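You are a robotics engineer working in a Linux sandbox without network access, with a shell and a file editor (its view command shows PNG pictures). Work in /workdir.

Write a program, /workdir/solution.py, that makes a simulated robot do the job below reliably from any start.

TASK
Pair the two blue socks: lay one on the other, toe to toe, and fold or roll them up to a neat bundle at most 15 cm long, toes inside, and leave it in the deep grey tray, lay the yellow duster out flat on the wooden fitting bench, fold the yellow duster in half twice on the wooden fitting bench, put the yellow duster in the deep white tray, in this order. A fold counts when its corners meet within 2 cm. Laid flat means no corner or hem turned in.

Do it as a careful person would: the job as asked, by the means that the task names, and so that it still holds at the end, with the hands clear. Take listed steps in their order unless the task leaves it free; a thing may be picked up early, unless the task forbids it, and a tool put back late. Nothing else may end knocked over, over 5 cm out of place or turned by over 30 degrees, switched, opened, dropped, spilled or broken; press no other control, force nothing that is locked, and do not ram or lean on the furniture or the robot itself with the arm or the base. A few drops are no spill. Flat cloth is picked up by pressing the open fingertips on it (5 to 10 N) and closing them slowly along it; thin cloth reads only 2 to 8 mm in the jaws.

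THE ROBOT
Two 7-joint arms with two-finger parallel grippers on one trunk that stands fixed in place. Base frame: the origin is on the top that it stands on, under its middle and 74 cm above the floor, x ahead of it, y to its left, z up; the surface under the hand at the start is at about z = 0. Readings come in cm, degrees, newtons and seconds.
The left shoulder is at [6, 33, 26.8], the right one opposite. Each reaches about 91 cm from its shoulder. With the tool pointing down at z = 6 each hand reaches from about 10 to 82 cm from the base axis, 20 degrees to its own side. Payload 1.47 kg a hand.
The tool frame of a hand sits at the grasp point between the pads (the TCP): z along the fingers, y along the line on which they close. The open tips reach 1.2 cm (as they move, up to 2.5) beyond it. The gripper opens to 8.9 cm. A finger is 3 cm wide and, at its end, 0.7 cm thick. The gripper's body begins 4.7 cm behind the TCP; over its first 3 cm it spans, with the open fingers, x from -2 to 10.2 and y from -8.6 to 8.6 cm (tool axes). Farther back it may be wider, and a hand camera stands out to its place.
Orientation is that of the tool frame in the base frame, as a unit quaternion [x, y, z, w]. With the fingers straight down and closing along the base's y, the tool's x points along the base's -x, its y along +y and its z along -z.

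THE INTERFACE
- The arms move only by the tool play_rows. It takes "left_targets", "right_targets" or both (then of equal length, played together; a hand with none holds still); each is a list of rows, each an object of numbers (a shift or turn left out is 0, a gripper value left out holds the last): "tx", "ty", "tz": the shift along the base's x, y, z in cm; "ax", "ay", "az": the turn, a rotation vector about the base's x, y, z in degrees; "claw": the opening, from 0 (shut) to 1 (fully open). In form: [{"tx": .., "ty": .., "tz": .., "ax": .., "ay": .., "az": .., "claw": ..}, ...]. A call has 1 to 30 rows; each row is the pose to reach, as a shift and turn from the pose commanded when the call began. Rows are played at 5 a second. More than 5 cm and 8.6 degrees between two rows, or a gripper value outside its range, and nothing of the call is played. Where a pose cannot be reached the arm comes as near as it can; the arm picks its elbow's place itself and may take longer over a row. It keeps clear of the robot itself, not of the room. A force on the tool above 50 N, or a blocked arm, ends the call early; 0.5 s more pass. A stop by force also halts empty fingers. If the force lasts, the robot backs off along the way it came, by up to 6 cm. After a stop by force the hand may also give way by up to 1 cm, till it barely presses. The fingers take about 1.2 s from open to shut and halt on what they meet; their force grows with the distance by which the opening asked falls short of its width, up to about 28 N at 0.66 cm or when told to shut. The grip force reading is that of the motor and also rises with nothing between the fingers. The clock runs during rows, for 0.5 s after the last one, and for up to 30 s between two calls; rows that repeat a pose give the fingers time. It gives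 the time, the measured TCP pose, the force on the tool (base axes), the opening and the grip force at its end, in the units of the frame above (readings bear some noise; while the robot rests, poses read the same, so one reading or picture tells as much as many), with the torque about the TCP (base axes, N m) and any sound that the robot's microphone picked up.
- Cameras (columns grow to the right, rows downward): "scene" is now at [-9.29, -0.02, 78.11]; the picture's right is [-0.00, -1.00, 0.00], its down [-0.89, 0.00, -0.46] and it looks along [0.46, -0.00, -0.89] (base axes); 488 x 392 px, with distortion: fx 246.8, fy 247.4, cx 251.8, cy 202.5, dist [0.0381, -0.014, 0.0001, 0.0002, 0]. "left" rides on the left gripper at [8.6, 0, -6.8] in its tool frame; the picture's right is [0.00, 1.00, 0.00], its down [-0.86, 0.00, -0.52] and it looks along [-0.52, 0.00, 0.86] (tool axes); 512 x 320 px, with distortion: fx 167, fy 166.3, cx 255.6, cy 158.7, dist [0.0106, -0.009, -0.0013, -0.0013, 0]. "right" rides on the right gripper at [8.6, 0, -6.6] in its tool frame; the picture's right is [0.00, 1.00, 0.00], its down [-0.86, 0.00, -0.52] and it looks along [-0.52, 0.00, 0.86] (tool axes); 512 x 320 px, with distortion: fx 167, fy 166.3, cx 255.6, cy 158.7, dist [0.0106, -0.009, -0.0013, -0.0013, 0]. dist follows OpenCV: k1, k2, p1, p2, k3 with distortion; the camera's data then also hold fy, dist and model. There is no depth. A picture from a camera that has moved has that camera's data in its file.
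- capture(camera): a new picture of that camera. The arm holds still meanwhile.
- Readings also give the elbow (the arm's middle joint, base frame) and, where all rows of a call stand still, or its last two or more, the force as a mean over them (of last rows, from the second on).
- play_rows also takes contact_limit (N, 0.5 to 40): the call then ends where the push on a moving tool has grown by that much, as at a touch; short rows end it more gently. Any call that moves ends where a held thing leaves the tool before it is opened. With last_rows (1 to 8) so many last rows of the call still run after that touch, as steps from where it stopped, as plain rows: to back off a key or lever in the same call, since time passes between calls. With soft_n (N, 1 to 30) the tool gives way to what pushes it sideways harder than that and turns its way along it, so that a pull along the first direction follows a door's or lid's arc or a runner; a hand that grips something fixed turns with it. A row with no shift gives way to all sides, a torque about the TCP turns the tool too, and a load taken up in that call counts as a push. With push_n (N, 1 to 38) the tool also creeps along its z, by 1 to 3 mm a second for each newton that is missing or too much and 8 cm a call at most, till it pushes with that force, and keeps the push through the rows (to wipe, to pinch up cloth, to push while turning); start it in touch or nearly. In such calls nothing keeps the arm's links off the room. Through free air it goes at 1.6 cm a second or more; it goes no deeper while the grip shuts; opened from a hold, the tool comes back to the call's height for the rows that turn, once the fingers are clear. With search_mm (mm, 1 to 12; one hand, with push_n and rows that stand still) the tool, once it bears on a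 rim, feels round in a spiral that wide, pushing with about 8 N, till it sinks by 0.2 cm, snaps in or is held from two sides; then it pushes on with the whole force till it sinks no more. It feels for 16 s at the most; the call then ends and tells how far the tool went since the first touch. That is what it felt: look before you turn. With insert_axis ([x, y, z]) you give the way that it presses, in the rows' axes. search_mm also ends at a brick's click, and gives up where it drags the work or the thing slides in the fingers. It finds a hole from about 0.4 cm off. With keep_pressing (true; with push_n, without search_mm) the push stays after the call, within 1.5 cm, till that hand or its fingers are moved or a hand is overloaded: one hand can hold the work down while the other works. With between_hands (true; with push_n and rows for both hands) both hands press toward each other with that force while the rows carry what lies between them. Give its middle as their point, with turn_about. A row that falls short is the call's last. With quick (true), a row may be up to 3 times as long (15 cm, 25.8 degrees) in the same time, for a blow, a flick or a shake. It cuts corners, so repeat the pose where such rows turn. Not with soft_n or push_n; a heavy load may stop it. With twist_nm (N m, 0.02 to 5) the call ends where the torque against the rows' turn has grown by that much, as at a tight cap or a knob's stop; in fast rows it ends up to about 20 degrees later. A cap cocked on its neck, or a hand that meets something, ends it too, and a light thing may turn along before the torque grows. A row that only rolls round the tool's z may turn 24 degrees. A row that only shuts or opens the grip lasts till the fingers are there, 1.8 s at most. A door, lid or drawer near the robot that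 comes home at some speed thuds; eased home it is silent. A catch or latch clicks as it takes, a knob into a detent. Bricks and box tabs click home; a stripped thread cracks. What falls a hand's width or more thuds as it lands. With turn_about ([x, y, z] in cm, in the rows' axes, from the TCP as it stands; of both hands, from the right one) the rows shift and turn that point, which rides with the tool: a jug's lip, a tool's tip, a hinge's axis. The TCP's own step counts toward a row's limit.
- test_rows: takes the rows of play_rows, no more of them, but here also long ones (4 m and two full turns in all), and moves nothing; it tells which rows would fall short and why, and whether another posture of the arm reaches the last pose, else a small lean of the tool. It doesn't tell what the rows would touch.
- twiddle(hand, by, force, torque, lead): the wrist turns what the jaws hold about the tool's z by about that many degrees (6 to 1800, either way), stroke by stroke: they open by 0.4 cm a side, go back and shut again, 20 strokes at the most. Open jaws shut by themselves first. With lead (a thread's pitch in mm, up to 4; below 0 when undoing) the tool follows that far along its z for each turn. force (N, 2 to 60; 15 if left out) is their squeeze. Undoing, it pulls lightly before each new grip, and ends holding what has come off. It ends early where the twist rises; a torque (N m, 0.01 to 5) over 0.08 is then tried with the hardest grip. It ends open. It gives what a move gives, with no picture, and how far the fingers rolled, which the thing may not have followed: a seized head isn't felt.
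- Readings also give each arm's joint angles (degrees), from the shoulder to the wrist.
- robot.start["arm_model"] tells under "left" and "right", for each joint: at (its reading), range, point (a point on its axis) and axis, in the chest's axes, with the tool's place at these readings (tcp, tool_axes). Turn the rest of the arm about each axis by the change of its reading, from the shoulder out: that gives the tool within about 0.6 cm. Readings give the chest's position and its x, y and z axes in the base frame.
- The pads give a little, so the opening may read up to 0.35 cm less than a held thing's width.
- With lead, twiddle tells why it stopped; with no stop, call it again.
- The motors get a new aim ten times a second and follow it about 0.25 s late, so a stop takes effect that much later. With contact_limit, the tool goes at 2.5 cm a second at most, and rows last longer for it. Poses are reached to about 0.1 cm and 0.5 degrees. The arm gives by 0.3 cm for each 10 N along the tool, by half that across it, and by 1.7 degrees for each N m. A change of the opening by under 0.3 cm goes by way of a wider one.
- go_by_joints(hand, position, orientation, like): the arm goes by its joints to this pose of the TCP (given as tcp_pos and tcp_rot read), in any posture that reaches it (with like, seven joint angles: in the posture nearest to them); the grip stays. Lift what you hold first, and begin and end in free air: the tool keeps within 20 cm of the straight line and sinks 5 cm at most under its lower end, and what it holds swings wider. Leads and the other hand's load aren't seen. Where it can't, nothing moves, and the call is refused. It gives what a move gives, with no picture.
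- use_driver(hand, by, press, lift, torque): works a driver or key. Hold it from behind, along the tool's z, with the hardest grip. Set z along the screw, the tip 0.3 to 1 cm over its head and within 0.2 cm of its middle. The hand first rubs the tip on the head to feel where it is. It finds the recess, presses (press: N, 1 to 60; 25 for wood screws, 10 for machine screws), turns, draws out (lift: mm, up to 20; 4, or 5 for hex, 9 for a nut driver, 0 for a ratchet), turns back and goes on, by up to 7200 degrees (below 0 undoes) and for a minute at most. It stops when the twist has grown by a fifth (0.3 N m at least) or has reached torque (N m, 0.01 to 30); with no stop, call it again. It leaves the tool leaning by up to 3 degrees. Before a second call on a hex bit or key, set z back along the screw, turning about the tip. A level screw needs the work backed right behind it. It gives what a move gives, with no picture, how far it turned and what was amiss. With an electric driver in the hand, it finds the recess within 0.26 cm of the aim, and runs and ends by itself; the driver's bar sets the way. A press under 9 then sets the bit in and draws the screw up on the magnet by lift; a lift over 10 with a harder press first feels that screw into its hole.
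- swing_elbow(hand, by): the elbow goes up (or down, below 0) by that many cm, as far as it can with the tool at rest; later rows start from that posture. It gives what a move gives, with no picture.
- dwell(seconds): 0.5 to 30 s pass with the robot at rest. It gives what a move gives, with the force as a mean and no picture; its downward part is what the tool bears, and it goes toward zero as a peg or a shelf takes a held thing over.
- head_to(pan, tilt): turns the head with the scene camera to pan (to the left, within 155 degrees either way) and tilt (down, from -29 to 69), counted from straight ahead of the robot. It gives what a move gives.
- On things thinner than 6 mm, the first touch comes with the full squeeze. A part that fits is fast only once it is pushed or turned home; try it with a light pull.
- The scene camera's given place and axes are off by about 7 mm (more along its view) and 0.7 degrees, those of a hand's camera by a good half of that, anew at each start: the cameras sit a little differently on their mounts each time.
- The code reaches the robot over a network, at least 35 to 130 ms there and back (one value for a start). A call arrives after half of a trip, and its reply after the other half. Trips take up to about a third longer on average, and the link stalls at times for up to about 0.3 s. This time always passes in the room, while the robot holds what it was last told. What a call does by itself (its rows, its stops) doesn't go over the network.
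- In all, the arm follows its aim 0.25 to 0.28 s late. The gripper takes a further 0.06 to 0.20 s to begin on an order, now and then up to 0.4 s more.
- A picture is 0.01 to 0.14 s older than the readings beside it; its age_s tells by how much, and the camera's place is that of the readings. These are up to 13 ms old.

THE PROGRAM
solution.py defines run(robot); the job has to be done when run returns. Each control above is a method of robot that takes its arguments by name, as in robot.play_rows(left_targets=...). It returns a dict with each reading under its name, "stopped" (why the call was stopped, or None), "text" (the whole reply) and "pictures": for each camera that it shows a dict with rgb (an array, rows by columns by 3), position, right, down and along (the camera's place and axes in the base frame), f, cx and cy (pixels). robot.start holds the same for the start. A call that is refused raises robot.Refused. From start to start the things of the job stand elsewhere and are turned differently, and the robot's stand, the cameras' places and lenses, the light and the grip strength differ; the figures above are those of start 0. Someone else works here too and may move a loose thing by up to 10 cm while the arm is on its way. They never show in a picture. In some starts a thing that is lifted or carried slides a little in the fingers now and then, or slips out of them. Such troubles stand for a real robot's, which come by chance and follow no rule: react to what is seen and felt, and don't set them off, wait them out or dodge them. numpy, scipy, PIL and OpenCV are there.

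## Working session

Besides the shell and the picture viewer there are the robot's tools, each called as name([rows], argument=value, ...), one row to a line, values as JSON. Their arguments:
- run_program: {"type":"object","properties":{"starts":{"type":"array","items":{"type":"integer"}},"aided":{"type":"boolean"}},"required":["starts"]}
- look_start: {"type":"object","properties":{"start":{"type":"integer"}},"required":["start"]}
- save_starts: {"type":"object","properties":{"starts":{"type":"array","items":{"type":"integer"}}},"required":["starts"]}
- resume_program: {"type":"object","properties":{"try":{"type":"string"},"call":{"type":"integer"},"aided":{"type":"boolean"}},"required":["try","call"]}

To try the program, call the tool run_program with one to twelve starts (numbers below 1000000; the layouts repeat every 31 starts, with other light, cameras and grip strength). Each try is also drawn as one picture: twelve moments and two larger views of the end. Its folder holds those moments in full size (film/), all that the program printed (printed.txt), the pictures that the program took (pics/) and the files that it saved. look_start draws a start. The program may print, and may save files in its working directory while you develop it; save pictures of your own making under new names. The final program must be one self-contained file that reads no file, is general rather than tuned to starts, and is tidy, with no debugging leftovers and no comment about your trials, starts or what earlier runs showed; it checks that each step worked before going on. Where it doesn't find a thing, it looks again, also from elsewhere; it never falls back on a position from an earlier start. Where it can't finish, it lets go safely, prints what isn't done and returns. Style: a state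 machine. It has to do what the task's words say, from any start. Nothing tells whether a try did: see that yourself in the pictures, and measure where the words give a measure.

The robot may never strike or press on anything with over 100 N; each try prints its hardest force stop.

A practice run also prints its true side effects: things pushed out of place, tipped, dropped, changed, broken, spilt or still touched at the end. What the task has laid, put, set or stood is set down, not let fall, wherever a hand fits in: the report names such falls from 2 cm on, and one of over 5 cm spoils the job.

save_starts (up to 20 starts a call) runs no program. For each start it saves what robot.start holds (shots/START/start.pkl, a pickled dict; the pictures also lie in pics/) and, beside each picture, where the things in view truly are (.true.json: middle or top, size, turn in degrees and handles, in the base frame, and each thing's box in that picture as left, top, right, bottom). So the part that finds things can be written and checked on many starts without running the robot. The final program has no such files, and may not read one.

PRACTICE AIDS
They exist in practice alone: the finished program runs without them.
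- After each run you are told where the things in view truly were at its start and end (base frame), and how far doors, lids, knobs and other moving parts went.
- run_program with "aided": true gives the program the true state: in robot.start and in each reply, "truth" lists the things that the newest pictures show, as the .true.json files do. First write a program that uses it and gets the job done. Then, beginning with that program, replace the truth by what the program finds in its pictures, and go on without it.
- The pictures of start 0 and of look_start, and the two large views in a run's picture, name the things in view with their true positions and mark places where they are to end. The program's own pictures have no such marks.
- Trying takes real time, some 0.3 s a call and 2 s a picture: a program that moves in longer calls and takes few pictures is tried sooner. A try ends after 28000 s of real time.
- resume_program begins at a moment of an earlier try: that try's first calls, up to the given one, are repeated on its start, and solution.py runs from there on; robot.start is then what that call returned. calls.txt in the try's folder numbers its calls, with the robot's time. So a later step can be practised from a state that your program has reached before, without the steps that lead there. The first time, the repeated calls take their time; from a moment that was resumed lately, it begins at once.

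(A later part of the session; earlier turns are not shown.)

View /workdir/view/starts0.png

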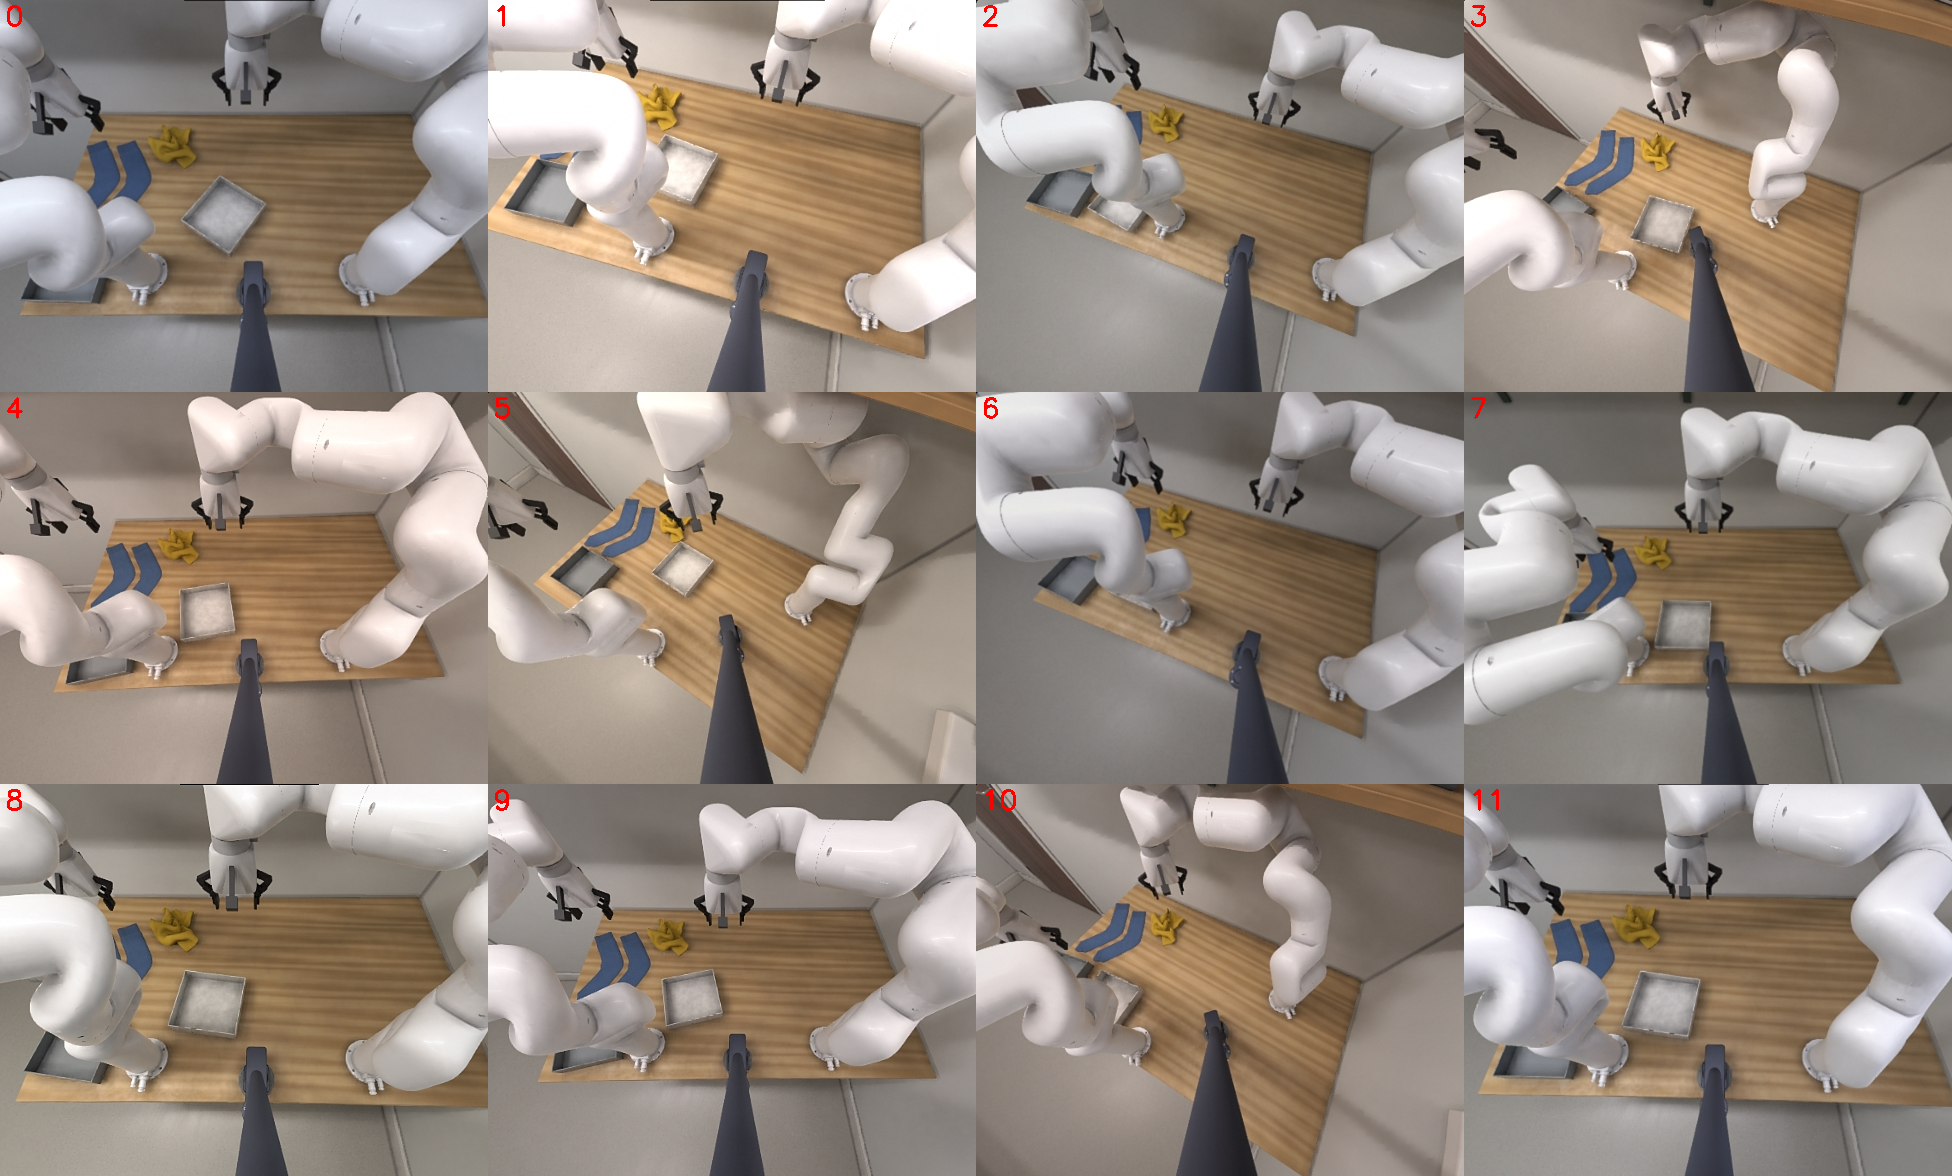

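View /workdir/view/starts1.png

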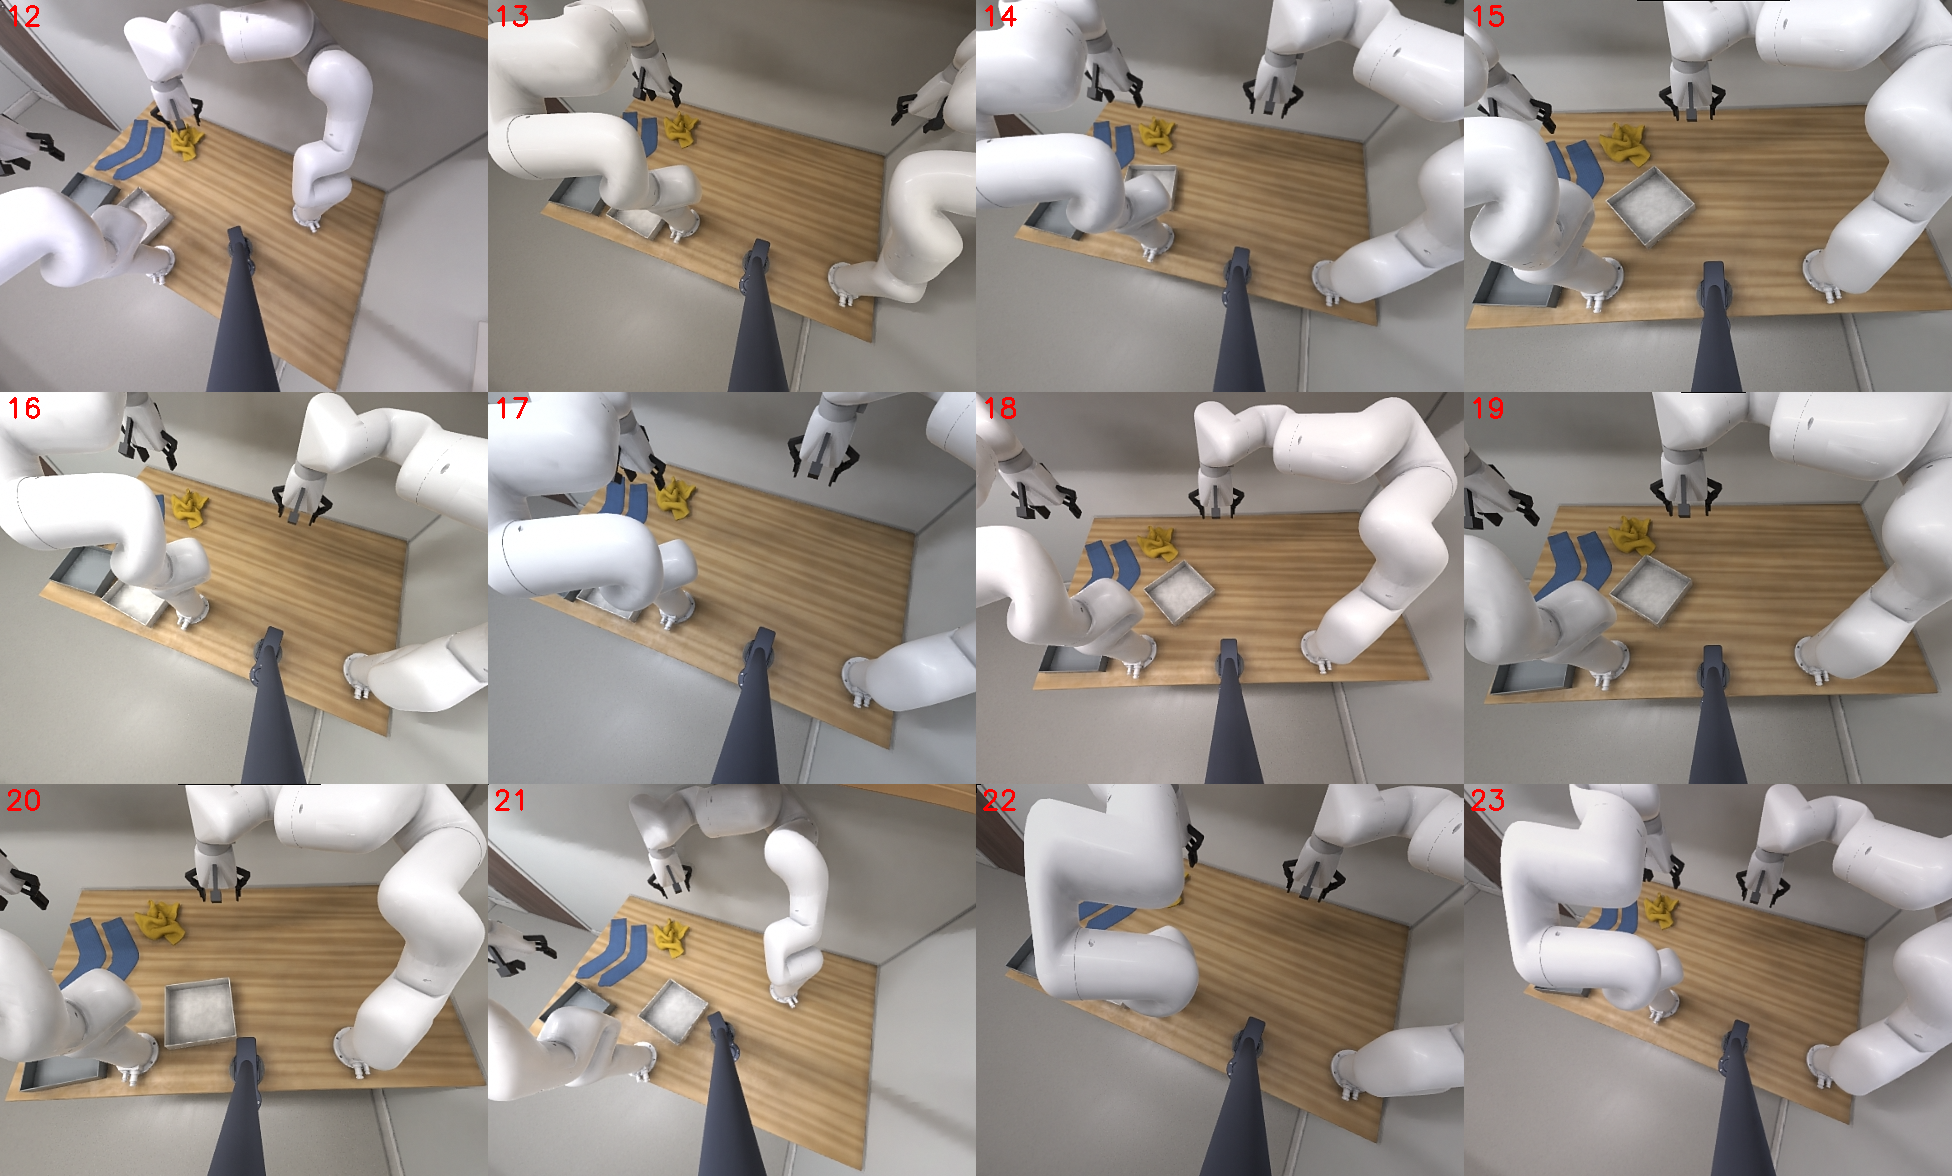

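```bash
cd /workdir && python3 -c "
import pickle,cv2,numpy as np
ims=[]
for s,c in [(0,'left'),(3,'right'),(5,'right'),(21,'right')]:
    st=pickle.load(open(f'shots/{s}/start.pkl','rb'))
    ims.append(cv2.resize(st['pictures'][c]['rgb'],None,fx=1.8,fy=1.8,interpolation=cv2.INTER_CUBIC))
cv2.imwrite('view/a.png',np.vstack([np.hstack(ims[:2]),np.hstack(ims[2:])])[:,:,::-1])
"
```

```text
(no output)
```

View /workdir/view/a.png

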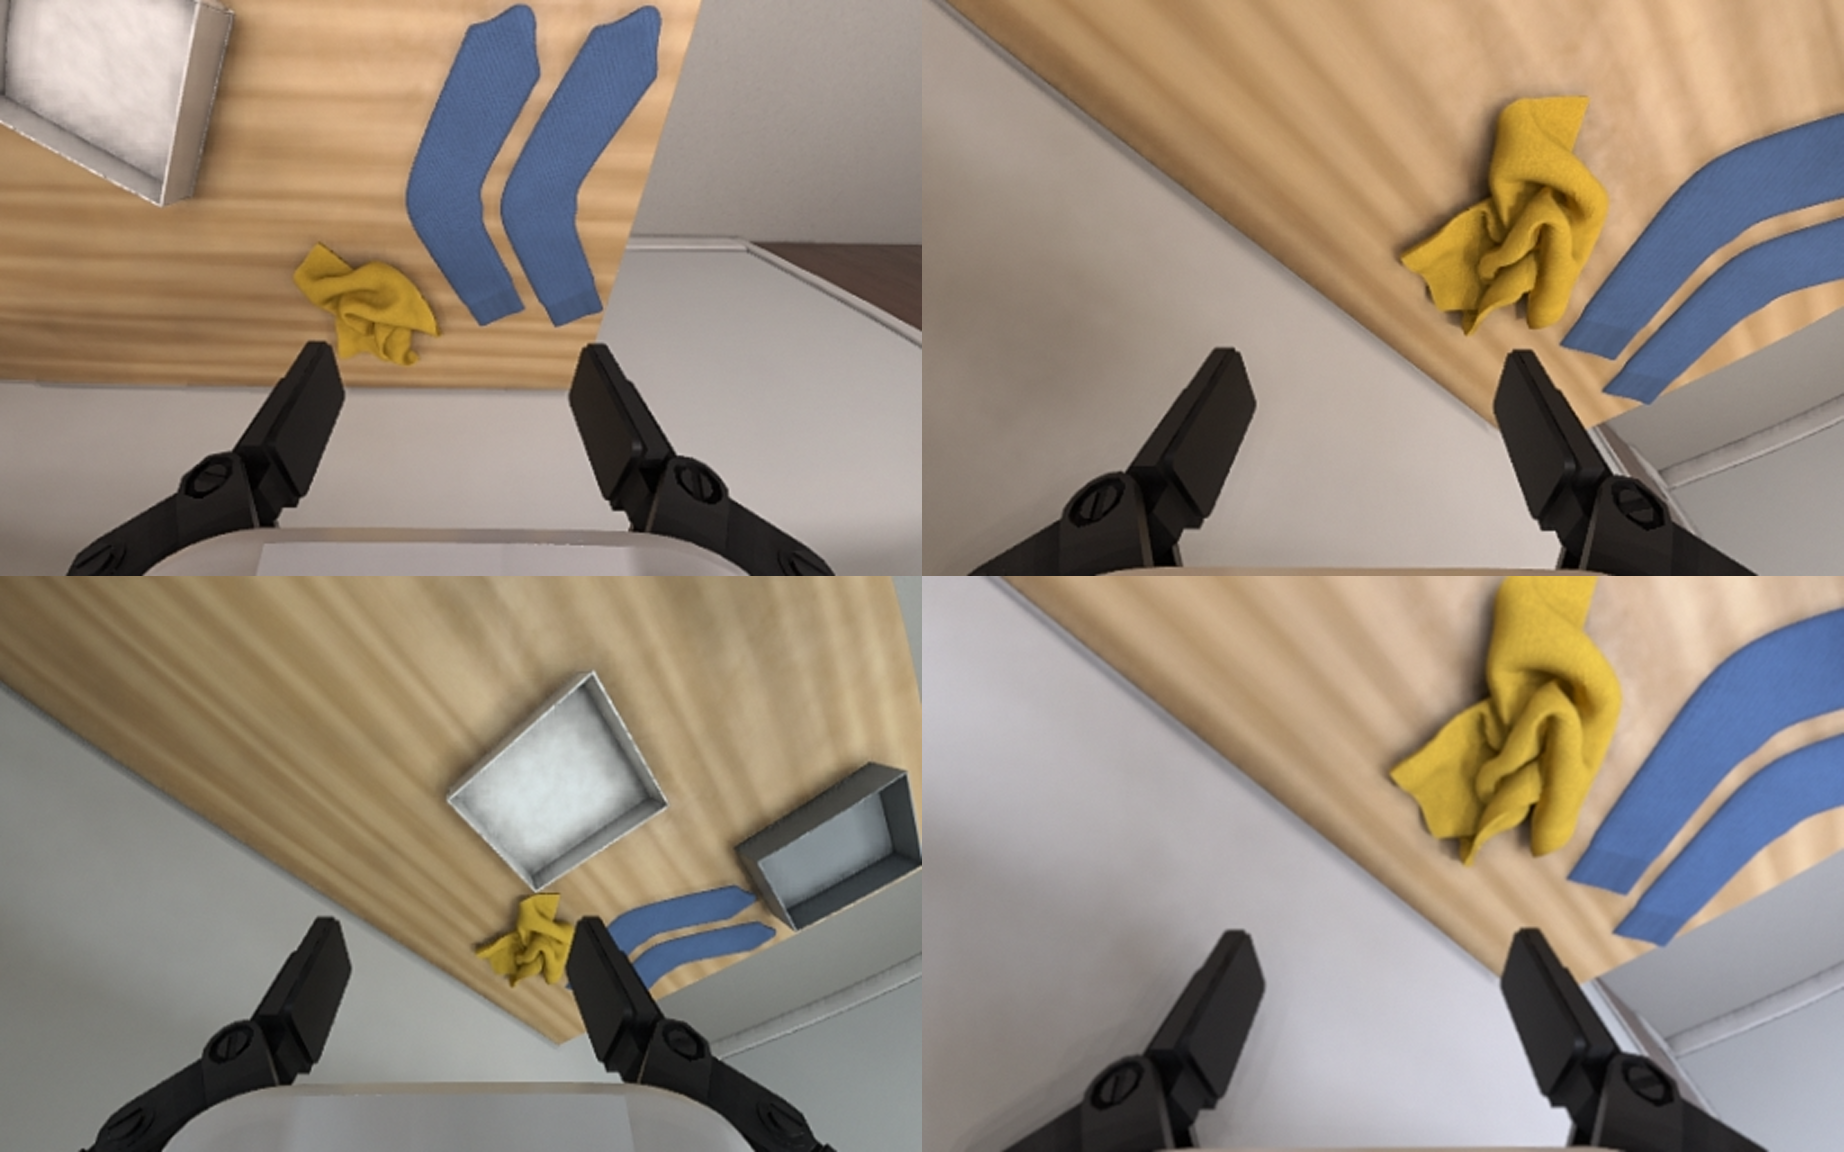

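```bash
cd /workdir && cat > dev/base.py <<'E'
import time, os, pickle
import numpy as np, cv2
from scipy.spatial.transform import Rotation as Rot
np.set_printoptions(precision=2, suppress=True, linewidth=160)
DOWN = Rot.from_quat([0,1,0,0])
def down(yaw=0.0, tilt=None):
    r = Rot.from_euler('z', yaw, degrees=True) * DOWN
    return r if tilt is None else Rot.from_rotvec(tilt, degrees=True) * r
class Bot:
    def __init__(s, robot):
        s.r = robot; s.last = robot.start; s.t0=time.time(); s.n=0
    def pos(s,h): return np.array(s.last[h+'_tcp_pos'],float)
    def rot(s,h): return Rot.from_quat(s.last[h+'_tcp_rot'])
    def call(s,name,**k):
        t=time.time(); r=getattr(s.r,name)(**k); s.n+=1
        if 'left_tcp_pos' in r: s.last=r
        hs=[h for h in('left','right') if h+'_targets' in k or k.get('hand')==h]
        print(f"[{s.n}] {name} real {time.time()-t:.1f} sim {r.get('time_s')} stop={r.get('stopped')} pics={list(r.get('pictures',{}))}", *[f"{h} {r.get(h+'_tcp_pos')} F{r.get(h+'_ft_force')} w{r.get(h+'_gripper_width')} g{r.get(h+'_gripper_force')}" for h in hs])
        return r
    def rows(s,h,path):
        p0,r0=s.pos(h),s.rot(h); out=[]
        for p,r,c in path:
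            d=p-p0; a=(r*r0.inv()).as_rotvec(degrees=True)
            row=dict(tx=d[0],ty=d[1],tz=d[2],ax=a[0],ay=a[1],az=a[2])
            if c is not None: row['claw']=float(c)
            out.append({k:float(v) for k,v in row.items()})
        return out
    def line(s,h,p=None,r=None,claw=None,step=4.0,n=None,frm=None):
        p0,r0=frm or (s.pos(h),s.rot(h))
        p=p0 if p is None else np.array(p,float); r=r0 if r is None else r
        a=(r*r0.inv()).as_rotvec(degrees=True)
        n=n or int(max(1,np.ceil(np.linalg.norm(p-p0)/step),np.ceil(np.linalg.norm(a)/8)))
        return [(p0+(p-p0)*k/n,Rot.from_rotvec(a*k/n,degrees=True)*r0,claw) for k in range(1,n+1)]
    def play(s,left=None,right=None,**k):
        n=max(len(left or []),len(right or []))
        for i in range(0,n,30):
            a={}
            for h,p in(('left',left),('right',right)):
                if p:
                    p=p+[p[-1]]*(n-len(p)); a[h+'_targets']=s.rows(h,p[i:i+30])
            r=s.call('play_rows',**a,**k)
        return r
    def move(s,h,p=None,r=None,claw=None,step=4.0,**k):
        return s.play(**{h:s.line(h,p,r,claw,step)},**k)
    def via(s,h,pts,step=4.0,claw=None,**k):
        cur=(s.pos(h),s.rot(h)); path=[]
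        for q in pts:
            p,r=q if isinstance(q,tuple) else (q,None)
            path+=s.line(h,p,r,claw,step,frm=cur); cur=path[-1][:2]
        return s.play(**{h:path},**k)
    def claw(s,h,c0,c1,n,**k):
        return s.play(**{h:[(s.pos(h),s.rot(h),c) for c in np.linspace(c0,c1,n+1)[1:]]},**k)
    def snap(s,cam):
        r=s.call('capture',camera=cam)
        for t in r.get('truth',[]) if isinstance(r.get('truth'),list) else []:
            if 'own_corners' in t: print('     ',{k:v for k,v in t.items() if k not in('box',)})
        return r['pictures'][cam]
E
cat > dev/e1.py <<'E'
def run(robot):
    b=Bot(robot)
    print(os.getcwd(), os.path.exists('/workdir/dev'), [m for m in dir(robot) if not m.startswith('_')])
    print(robot.start.get('truth'))
    b.move('left',[46,52,24],down(0,[0,20,0]))
    r=b.last; print(r['text']); print(r.keys())
    b.snap('left')
    b.move('left',[53.5,50,5],down(-70),claw=0.55)
    b.snap('left')
    b.move('left',[53.5,50,0.5],contact_limit=4)
    print(b.last['text'])
    b.claw('left',0.55,0,8,push_n=7)
    print(b.last['text'])
    b.snap('left')
    b.move('left',[50,49,20],step=3)
    b.snap('left'); b.snap('right')
    b.move('left',[42,47,42],step=3)
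    b.snap('left'); b.snap('right'); b.snap('scene')
E
cat dev/base.py dev/e1.py > solution.py
```

```text
(no output)
```

run_program(starts=[0], aided=true)

```text
start 0: the program ran to its end; ended at 20 s after 14 calls; force stops 0; side effects: boot sock is still touched; picture: runs/004_start0/film.png
truly, at the start (base frame, cm): blue sock middle [40.0, 58.6, 0.3], its own corners (two of the hem, then the upper outer ends) [[21.9, 63.0, 0.6], [39.4, 50.2, 0.2], [59.4, 60.1, 0.3], [55.7, 66.7, 0.6]], the middle of its top edge [37.2, 59.8, 0.2], 100% lying open; blue sock middle [40.0, 46.9, 0.3], its own corners (two of the hem, then the upper outer ends) [[21.9, 51.3, 0.6], [39.4, 38.5, 0.2], [59.4, 48.4, 0.3], [55.7, 55.0, 0.6]], the middle of its top edge [37.2, 48.1, 0.2], 100% lying open; yellow duster middle [56.2, 32.4, 1.9], its own corners [[65.4, 38.7, 1.5], [64.7, 28.0, 0.3], [45.4, 26.5, 0.5], [60.3, 42.5, 1.5]], 30% lying open; wooden fitting bench top [34.5, -0.5, 0.0], turned -90.0 degrees; deep white tray top [25.5, 9.8, 0.4], turned -34.0 degrees; deep white tray middle [25.5, 9.8, 2.3], turned -34.0 degrees; deep grey tray middle [7.2, 54.9, 2.3], turned -92.0 degrees
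truly, at the end (base frame, cm): deep grey tray top [7.2, 54.9, 0.4], turned -92.0 degrees; blue sock middle [40.0, 58.6, 0.3], its own corners (two of the hem, then the upper outer ends) [[21.9, 63.0, 0.5], [39.4, 50.2, 0.2], [59.4, 60.1, 0.2], [55.7, 66.7, 0.6]], the middle of its top edge [37.2, 59.8, 0.2], 100% lying open; blue sock middle [40.3, 48.7, 27.3], its own corners (two of the hem, then the upper outer ends) [[33.9, 50.2, 11.1], [42.8, 44.3, 24.1], [44.2, 44.5, 37.2], [41.9, 51.1, 37.9]], the middle of its top edge [38.8, 50.7, 26.0], 17% lying open; yellow duster middle [56.2, 32.4, 1.9], its own corners [[65.4, 38.7, 1.5], [64.7, 28.0, 0.3], [45.4, 26.5, 0.5], [60.3, 42.5, 1.5]], 30% lying open; wooden fitting bench top [34.5, -0.5, 0.0], turned -90.0 degrees; deep white tray top [25.5, 9.8, 0.4], turned -34.0 degrees; deep white tray middle [25.5, 9.8, 2.3], turned -34.0 degrees
en': 1.0, 'neck': [37.2, 59.8, 0.2]}
      {'name': 'blue sock', 'centre': [40.1, 48.7, 27.4], 'corners': [[32.3, 51.2, 16.7], [42.0, 42.6, 28.9], [44.1, 45.4, 37.5], [35.2, 52.2, 14.0]], 'top_z': 41.7, 'own_corners': [[33.4, 51.4, 11.4], [41.6, 43.8, 24.1], [44.1, 44.5, 37.3], [41.9, 51.1, 37.9]], 'lies_open': 0.17, 'neck': [38.7, 51.0, 26.1]}
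      {'name': 'yellow duster', 'centre': [56.2, 32.4, 1.9], 'corners': [[48.5, 34.9, 0.7], [49.6, 22.8, 1.3], [64.7, 26.0, 1.9], [60.3, 42.5, 1.5]], 'top_z': 5.6, 'own_corners': [[65.4, 38.7, 1.5], [64.7, 28.0, 0.3], [45.4, 26.5, 0.5], [60.3, 42.5, 1.5]], 'lies_open': 0.3}
[13] capture real 1.3 sim None stop=None pics=['right']
      {'name': 'blue sock', 'centre': [40.0, 58.6, 0.3], 'corners': [[22.2, 63.4, 0.5], [23.3, 57.6, 0.5], [59.4, 60.1, 0.2], [55.7, 66.7, 0.6]], 'top_z': 1.0, 'own_corners': [[21.9, 63.0, 0.5], [39.4, 50.2, 0.2], [59.4, 60.1, 0.2], [55.7, 66.7, 0.6]], 'lies_open': 1.0, 'neck': [37.2, 59.8, 0.2]}
      {'name': 'blue sock', 'centre': [40.2, 48.7, 27.4], 'corners': [[32.3, 50.7, 16.7], [42.5, 42.7, 28.9], [44.1, 45.4, 37.5], [35.1, 51.8, 14.0]], 'top_z': 41.7, 'own_corners': [[33.3, 51.0, 11.4], [42.3, 44.0, 24.1], [44.2, 44.5, 37.3], [41.9, 51.1, 37.9]], 'lies_open': 0.16, 'neck': [38.7, 50.9, 26.1]}
      {'name': 'yellow duster', 'centre': [56.2, 32.4, 1.9], 'corners': [[48.5, 34.9, 0.7], [49.6, 22.8, 1.3], [64.7, 26.0, 1.9], [60.3, 42.5, 1.5]], 'top_z': 5.6, 'own_corners': [[65.4, 38.7, 1.5], [64.7, 28.0, 0.3], [45.4, 26.5, 0.5], [60.3, 42.5, 1.5]], 'lies_open': 0.3}
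[14] capture real 1.3 sim None stop=None pics=['scene']
      {'name': 'blue sock', 'centre': [40.0, 58.6, 0.3], 'corners': [[22.2, 63.4, 0.5], [23.3, 57.6, 0.5], [59.4, 60.1, 0.2], [55.7, 66.7, 0.6]], 'top_z': 1.0, 'own_corners': [[21.9, 63.0, 0.5], [39.4, 50.2, 0.2], [59.4, 60.1, 0.2], [55.7, 66.7, 0.6]], 'lies_open': 1.0, 'neck': [37.2, 59.8, 0.2]}
      {'name': 'blue sock', 'centre': [40.3, 48.7, 27.3], 'corners': [[32.6, 50.0, 16.6], [42.4, 42.8, 32.9], [43.4, 51.7, 18.8], [38.8, 52.1, 15.4]], 'top_z': 41.7, 'own_corners': [[33.7, 50.5, 11.2], [42.7, 44.2, 24.1], [44.2, 44.5, 37.2], [41.9, 51.1, 37.9]], 'lies_open': 0.17, 'neck': [38.8, 50.7, 26.0]}
      {'name': 'yellow duster', 'centre': [56.2, 32.4, 1.9], 'corners': [[48.5, 34.9, 0.7], [49.6, 22.8, 1.3], [64.7, 26.0, 1.9], [60.3, 42.5, 1.5]], 'top_z': 5.6, 'own_corners': [[65.4, 38.7, 1.5], [64.7, 28.0, 0.3], [45.4, 26.5, 0.5], [60.3, 42.5, 1.5]], 'lies_open': 0.3}
```

```bash
cd /workdir; ls -R runs/004_start0; grep -v "'name'" runs/004_start0/printed.txt; cat runs/004_start0/calls.txt
```

```text
runs/004_start0:
calls.txt
film
film.png
pics
printed.txt
solution.py

runs/004_start0/film:
00_0s.png
01_0s.png
02_6s.png
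03_6s.png
04_6s.png
05_15s.png
06_15s.png
07_20s.png
08_20s.png
09_20s.png
10_20s.png
11_20s.png

runs/004_start0/pics:
000_left.json
000_left.png
000_right.json
000_right.png
000_scene.json
000_scene.png
002_left.json
002_left.png
004_left.json
004_left.png
009_left.json
009_left.png
011_left.json
011_left.png
012_right.json
012_right.png
014_left.json
014_left.png
015_right.json
015_right.png
016_scene.json
016_scene.png
/workdir/runs/004_start0 True ['Refused', 'start']
[1] play_rows real 2.0 sim 1.6 stop=None pics=[] left [46.23, 52.23, 23.85] F[-0.6, 0.8, -0.1] w8.89 g0.1
time_s: 1.6
left_tcp_pos: [46.23, 52.23, 23.85]
left_tcp_rot: [0.0, 0.985, -0.002, -0.174]
left_ft_force: [-0.6, 0.8, -0.1]
left_wrist_torque: [0.03, -0.02, 0.0]
left_gripper_width: 8.89
left_gripper_force: 0.1
left_joint angles: [-47.1, 11.7, 28.0, 100.6, -11.6, 88.4, 163.7]
left_elbow: [14.86, 39.18, 54.44]
right_tcp_pos: [46.24, 1.78, 32.08]
right_tcp_rot: [0.0, 1.0, 0.0, 0.0]
right_ft_force: [0.1, -0.2, 0.3]
right_wrist_torque: [0.01, 0.01, 0.0]
right_gripper_width: 8.89
right_gripper_force: 0.0
right_joint angles: [33.2, 10.7, 8.6, 88.7, -1.6, 80.7, -138.0]
right_elbow: [14.32, -26.7, 54.4]
left joints allow a turn about the tool's z of: [360.0, -10.0]
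chest position: [0.0, 0.0, 26.8]
chest axes: [[1.0, -0.0001, 0.0], [0.0001, 1.0, 0.0], [0.0, 0.0, 1.0]]
head pan, tilt: [-0.2, 62.8]
dict_keys(['stopped', 'text', 'time_s', 'left_tcp_pos', 'left_tcp_rot', 'left_ft_force', 'left_wrist_torque', 'left_gripper_width', 'left_gripper_force', 'left_joint angles', 'left_elbow', 'right_tcp_pos', 'right_tcp_rot', 'right_ft_force', 'right_wrist_torque', 'right_gripper_width', 'right_gripper_force', 'right_joint angles', 'right_elbow', "left joints allow a turn about the tool's z of", 'chest position', 'chest axes', 'head pan, tilt', 'truth', 'pictures'])
[2] capture real 1.0 sim None stop=None pics=['left']
[3] play_rows real 3.1 sim 4.3 stop=None pics=[] left [53.19, 49.75, 5.19] F[0.5, 0.2, 0.0] w4.88 g0.1
[4] capture real 0.9 sim None stop=None pics=['left']
[5] play_rows real 5.9 sim 6.4 stop=stopped in row 2 (left hand): the force on the tool changed by as much as was asked; the commanded pose now lies on the row's line, as far along as the tool got pics=[] left [53.38, 49.78, 2.59] F[0.2, 0.1, 1.9] w4.88 g0.2
time_s: 6.4
left_tcp_pos: [53.38, 49.78, 2.59]
left_tcp_rot: [0.572, 0.82, 0.001, 0.003]
left_ft_force: [0.2, 0.1, 1.9]
left_wrist_torque: [0.01, -0.01, 0.03]
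left_gripper_width: 4.88
left_gripper_force: 0.2
left_joint angles: [-50.3, 28.6, 31.1, 120.5, -24.1, 36.5, 107.5]
left_elbow: [19.52, 44.93, 50.66]
right_tcp_pos: [46.23, 1.78, 32.08]
right_tcp_rot: [0.0, 1.0, 0.0, 0.0]
right_ft_force: [0.6, 0.5, -0.1]
right_wrist_torque: [0.03, 0.0, -0.01]
right_gripper_width: 8.89
right_gripper_force: 0.1
right_joint angles: [33.2, 10.7, 8.7, 88.7, -1.6, 80.7, -138.0]
right_elbow: [14.32, -26.7, 54.4]
left joints allow a turn about the tool's z of: [310.0, -120.0]
chest position: [0.0, 0.0, 26.8]
chest axes: [[1.0, 0.0, 0.0], [0.0, 1.0, 0.0], [0.0, 0.0, 1.0]]
head pan, tilt: [-0.2, 62.8]
stopped in row 2 (left hand): the force on the tool changed by as much as was asked; the commanded pose now lies on the row's line, as far along as the tool got
[6] play_rows real 48.2 sim 15.1 stop=None pics=[] left [53.5, 49.78, 2.71] F[0.0, -1.6, 7.0] w0.52 g4.5
time_s: 15.1
left_tcp_pos: [53.5, 49.78, 2.71]
left_tcp_rot: [0.574, 0.819, 0.004, 0.004]
left_ft_force: [0.0, -1.6, 7.0]
left_mean force: [-0.02, -0.28, 6.99]
left_wrist_torque: [-0.03, -0.02, 0.01]
left_gripper_width: 0.52
left_gripper_force: 4.5
left_joint angles: [-50.0, 28.4, 30.9, 120.6, -24.1, 36.3, 107.4]
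left_elbow: [19.74, 45.03, 50.33]
right_tcp_pos: [46.22, 1.78, 32.09]
right_tcp_rot: [0.0, 1.0, 0.0, 0.0]
right_ft_force: [-0.1, 1.2, 0.3]
right_mean force: [0.01, 0.04, 0.02]
right_wrist_torque: [0.01, 0.0, -0.04]
right_gripper_width: 8.89
right_gripper_force: 0.0
right_joint angles: [33.2, 10.7, 8.7, 88.7, -1.6, 80.7, -138.0]
right_elbow: [14.32, -26.7, 54.4]
left joints allow a turn about the tool's z of: [310.0, -120.0]
chest position: [0.0, 0.0, 26.8]
chest axes: [[1.0, 0.0, 0.0001], [0.0, 1.0, 0.0001], [-0.0001, -0.0001, 1.0]]
head pan, tilt: [-0.2, 62.8]
[7] capture real 2.0 sim None stop=None pics=['left']
[8] play_rows real 10.2 sim 17.0 stop=None pics=[] left [49.99, 48.82, 19.79] F[0.0, -0.8, -0.1] w0.52 g4.6
[9] capture real 1.4 sim None stop=None pics=['left']
[10] capture real 1.1 sim None stop=None pics=['right']
[11] play_rows real 11.4 sim 19.3 stop=None pics=[] left [41.77, 47.32, 42.09] F[-0.9, -0.1, -1.1] w0.52 g3.9
[12] capture real 1.4 sim None stop=None pics=['left']
[13] capture real 1.3 sim None stop=None pics=['right']
[14] capture real 1.3 sim None stop=None pics=['scene']
1 1.6 s play_rows
2 1.7 s capture
3 4.3 s play_rows
4 4.4 s capture
5 6.4 s play_rows
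6 15.1 s play_rows
7 15.2 s capture
8 17.0 s play_rows
9 17.1 s capture
10 17.1 s capture
11 19.3 s play_rows
12 19.4 s capture
13 19.5 s capture
14 19.5 s capture
```

View /workdir/runs/004_start0/film.png

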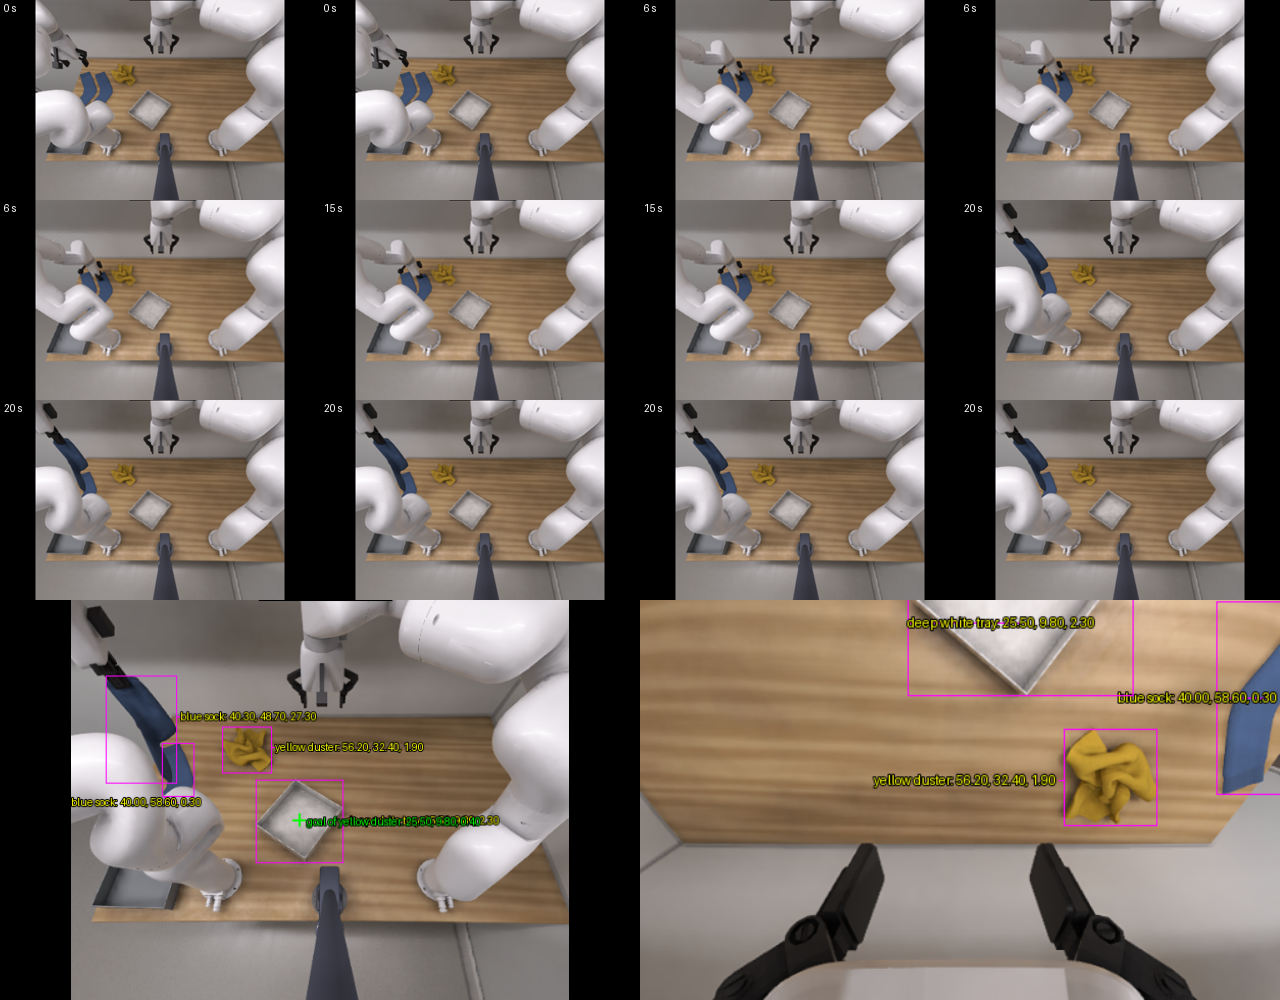

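```bash
cd /workdir && cat > dev/sheet.py <<'E'
import sys,glob,cv2,numpy as np,os
def sheet(files,out='view/a.png',cols=3,w=512,h=320):
    ims=[]
    for f in files:
        im=cv2.imread(f); s=min(w/im.shape[1],h/im.shape[0])
        im=cv2.resize(im,None,fx=s,fy=s,interpolation=cv2.INTER_AREA if s<1 else cv2.INTER_CUBIC)
        c=np.zeros((h,w,3),np.uint8); c[:im.shape[0],:im.shape[1]]=im[:h,:w]
        cv2.putText(c,os.path.basename(f)[:-4],(3,14),0,0.5,(0,0,255),1,cv2.LINE_AA); ims.append(c)
    while len(ims)%cols: ims.append(np.zeros((h,w,3),np.uint8))
    cv2.imwrite(out,np.vstack([np.hstack(ims[i:i+cols]) for i in range(0,len(ims),cols)]))
if __name__=='__main__':
    a=sys.argv[1:]; cols=3;w=512;h=320;out='view/a.png'
    while a[0].startswith('-'):
        if a[0]=='-c': cols=int(a[1])
        if a[0]=='-w': w=int(a[1])
        if a[0]=='-h': h=int(a[1])
        if a[0]=='-o': out=a[1]
        a=a[2:]
    sheet(a,out,cols,w,h)
E
python3 dev/sheet.py runs/004_start0/pics/0{02,04,09,11,12,14}*.png
```

```text
(no output)
```

View /workdir/view/a.png

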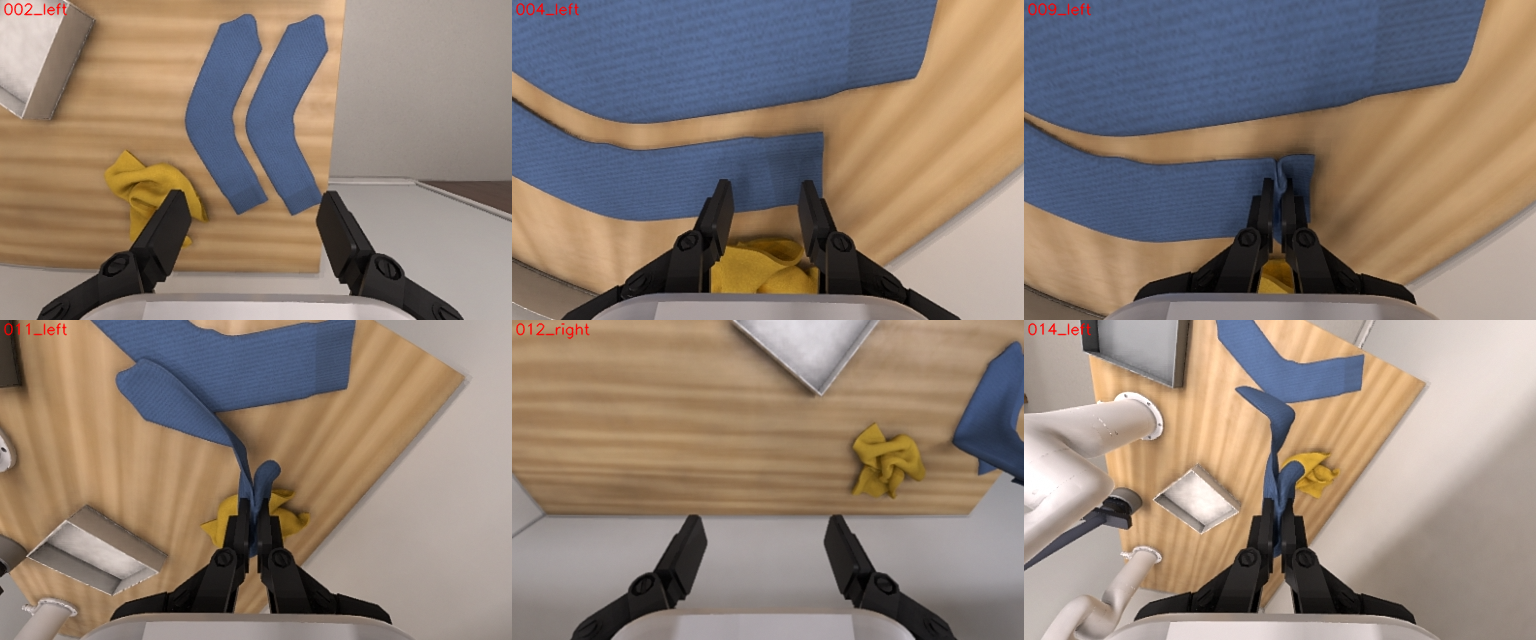

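```bash
cd /workdir && cat > dev/cam.py <<'E'
import numpy as np, cv2, json, pickle
def load(f):
    p=json.load(open(f[:-4]+'.json')); p={k:(np.array(v) if isinstance(v,list) else v) for k,v in p.items()}
    p['rgb']=cv2.imread(f)[:,:,::-1].copy(); return p
def project(p,P):
    d=np.asarray(P,float)-p['position']
    z=d@p['along']; zz=np.maximum(z,1e-3); x=d@p['right']/zz; y=d@p['down']/zz
    k1,k2,p1,p2,k3=p['dist']; r2=np.minimum(x*x+y*y,5); f=1+r2*(k1+r2*(k2+r2*k3))
    u=x*f+2*p1*x*y+p2*(r2+2*x*x); v=y*f+p1*(r2+2*y*y)+2*p2*x*y
    u=np.where(z>0.5,u*p['f']+p['cx'],-1e4); v=v*p['fy']+p['cy']
    return np.stack([u,v],-1)
def ortho(p,x0,x1,y0,y1,z=0.3,res=0.1,grid=True):
    xs=np.arange(x1,x0,-res); ys=np.arange(y1,y0,-res)
    X,Y=np.meshgrid(xs,ys,indexing='ij'); uv=project(p,np.stack([X,Y,np.full_like(X,z)],-1)).astype(np.float32)
    im=cv2.remap(p['rgb'],uv[...,0],uv[...,1],cv2.INTER_CUBIC)
    if grid:
        for x in range(int(np.ceil(x0/5))*5,int(x1),5):
            for y in range(int(np.ceil(y0/5))*5,int(y1),5):
                cv2.drawMarker(im,(int(round((y1-y)/res)),int(round((x1-x)/res))),(255,0,0),0,5)
            cv2.putText(im,str(x),(0,int((x1-x)/res)+4),0,0.4,(255,0,0),1)
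        for y in range(int(np.ceil(y0/5))*5,int(y1),5): cv2.putText(im,str(y),(int((y1-y)/res)-8,12),0,0.4,(255,0,0),1)
    return im
E
python3 -c "
import sys; sys.path.insert(0,'dev')
from cam import *
a=ortho(load('runs/004_start0/pics/002_left.png'),15,75,15,72,res=0.08)
b=ortho(load('runs/004_start0/pics/000_scene.png'),15,75,15,72,res=0.08)
cv2.imwrite('view/a.png',np.hstack([a,b])[:,:,::-1])
"; head -c 3000 runs/004_start0/printed.txt | sed -n 2p
```

```text
[{'name': 'blue sock', 'centre': [40.0, 58.6, 0.3], 'corners': [[22.2, 63.4, 0.6], [23.3, 57.7, 0.5], [59.4, 60.1, 0.3], [55.7, 66.7, 0.6]], 'top_z': 1.0, 'own_corners': [[21.9, 63.0, 0.6], [39.4, 50.2, 0.2], [59.4, 60.1, 0.3], [55.7, 66.7, 0.6]], 'lies_open': 1.0, 'neck': [37.2, 59.8, 0.2]}, {'name': 'blue sock', 'centre': [40.0, 46.9, 0.3], 'corners': [[22.3, 51.7, 0.6], [23.3, 46.0, 0.5], [59.4, 48.4, 0.3], [55.7, 55.0, 0.6]], 'top_z': 1.0, 'own_corners': [[21.9, 51.3, 0.6], [39.4, 38.5, 0.2], [59.4, 48.4, 0.3], [55.7, 55.0, 0.6]], 'lies_open': 1.0, 'neck': [37.2, 48.1, 0.2]}, {'name': 'yellow duster', 'centre': [56.2, 32.4, 1.9], 'corners': [[48.5, 34.9, 0.7], [49.6, 22.8, 1.3], [64.7, 26.0, 1.9], [60.3, 42.5, 1.5]], 'top_z': 5.6, 'own_corners': [[65.4, 38.7, 1.5], [64.7, 28.0, 0.3], [45.4, 26.5, 0.5], [60.3, 42.5, 1.5]], 'lies_open': 0.3}, {'name': 'wooden fitting bench', 'top': [34.5, -0.5, 0.0], 'size': [134.0, 78.0], 'yaw': -90.0}, {'name': 'deep white tray', 'top': [25.5, 9.8, 0.4], 'size': [20.2, 19.2], 'yaw': -34.0}, {'name': 'deep white tray', 'centre': [25.5, 9.8, 2.3], 'size': [21.0, 20.0, 4.6], 'yaw': -34.0, 'tilt': 0, 'foot_top_z': [0.0, 4.6]}, {'name': 'deep grey tray', 'centre': [7.2, 54.9, 2.3], 'size': [20.0, 19.0, 4.6], 'yaw': -92.0, 'tilt': 0, 'foot_top_z': [0.0, 4.6]}]
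```

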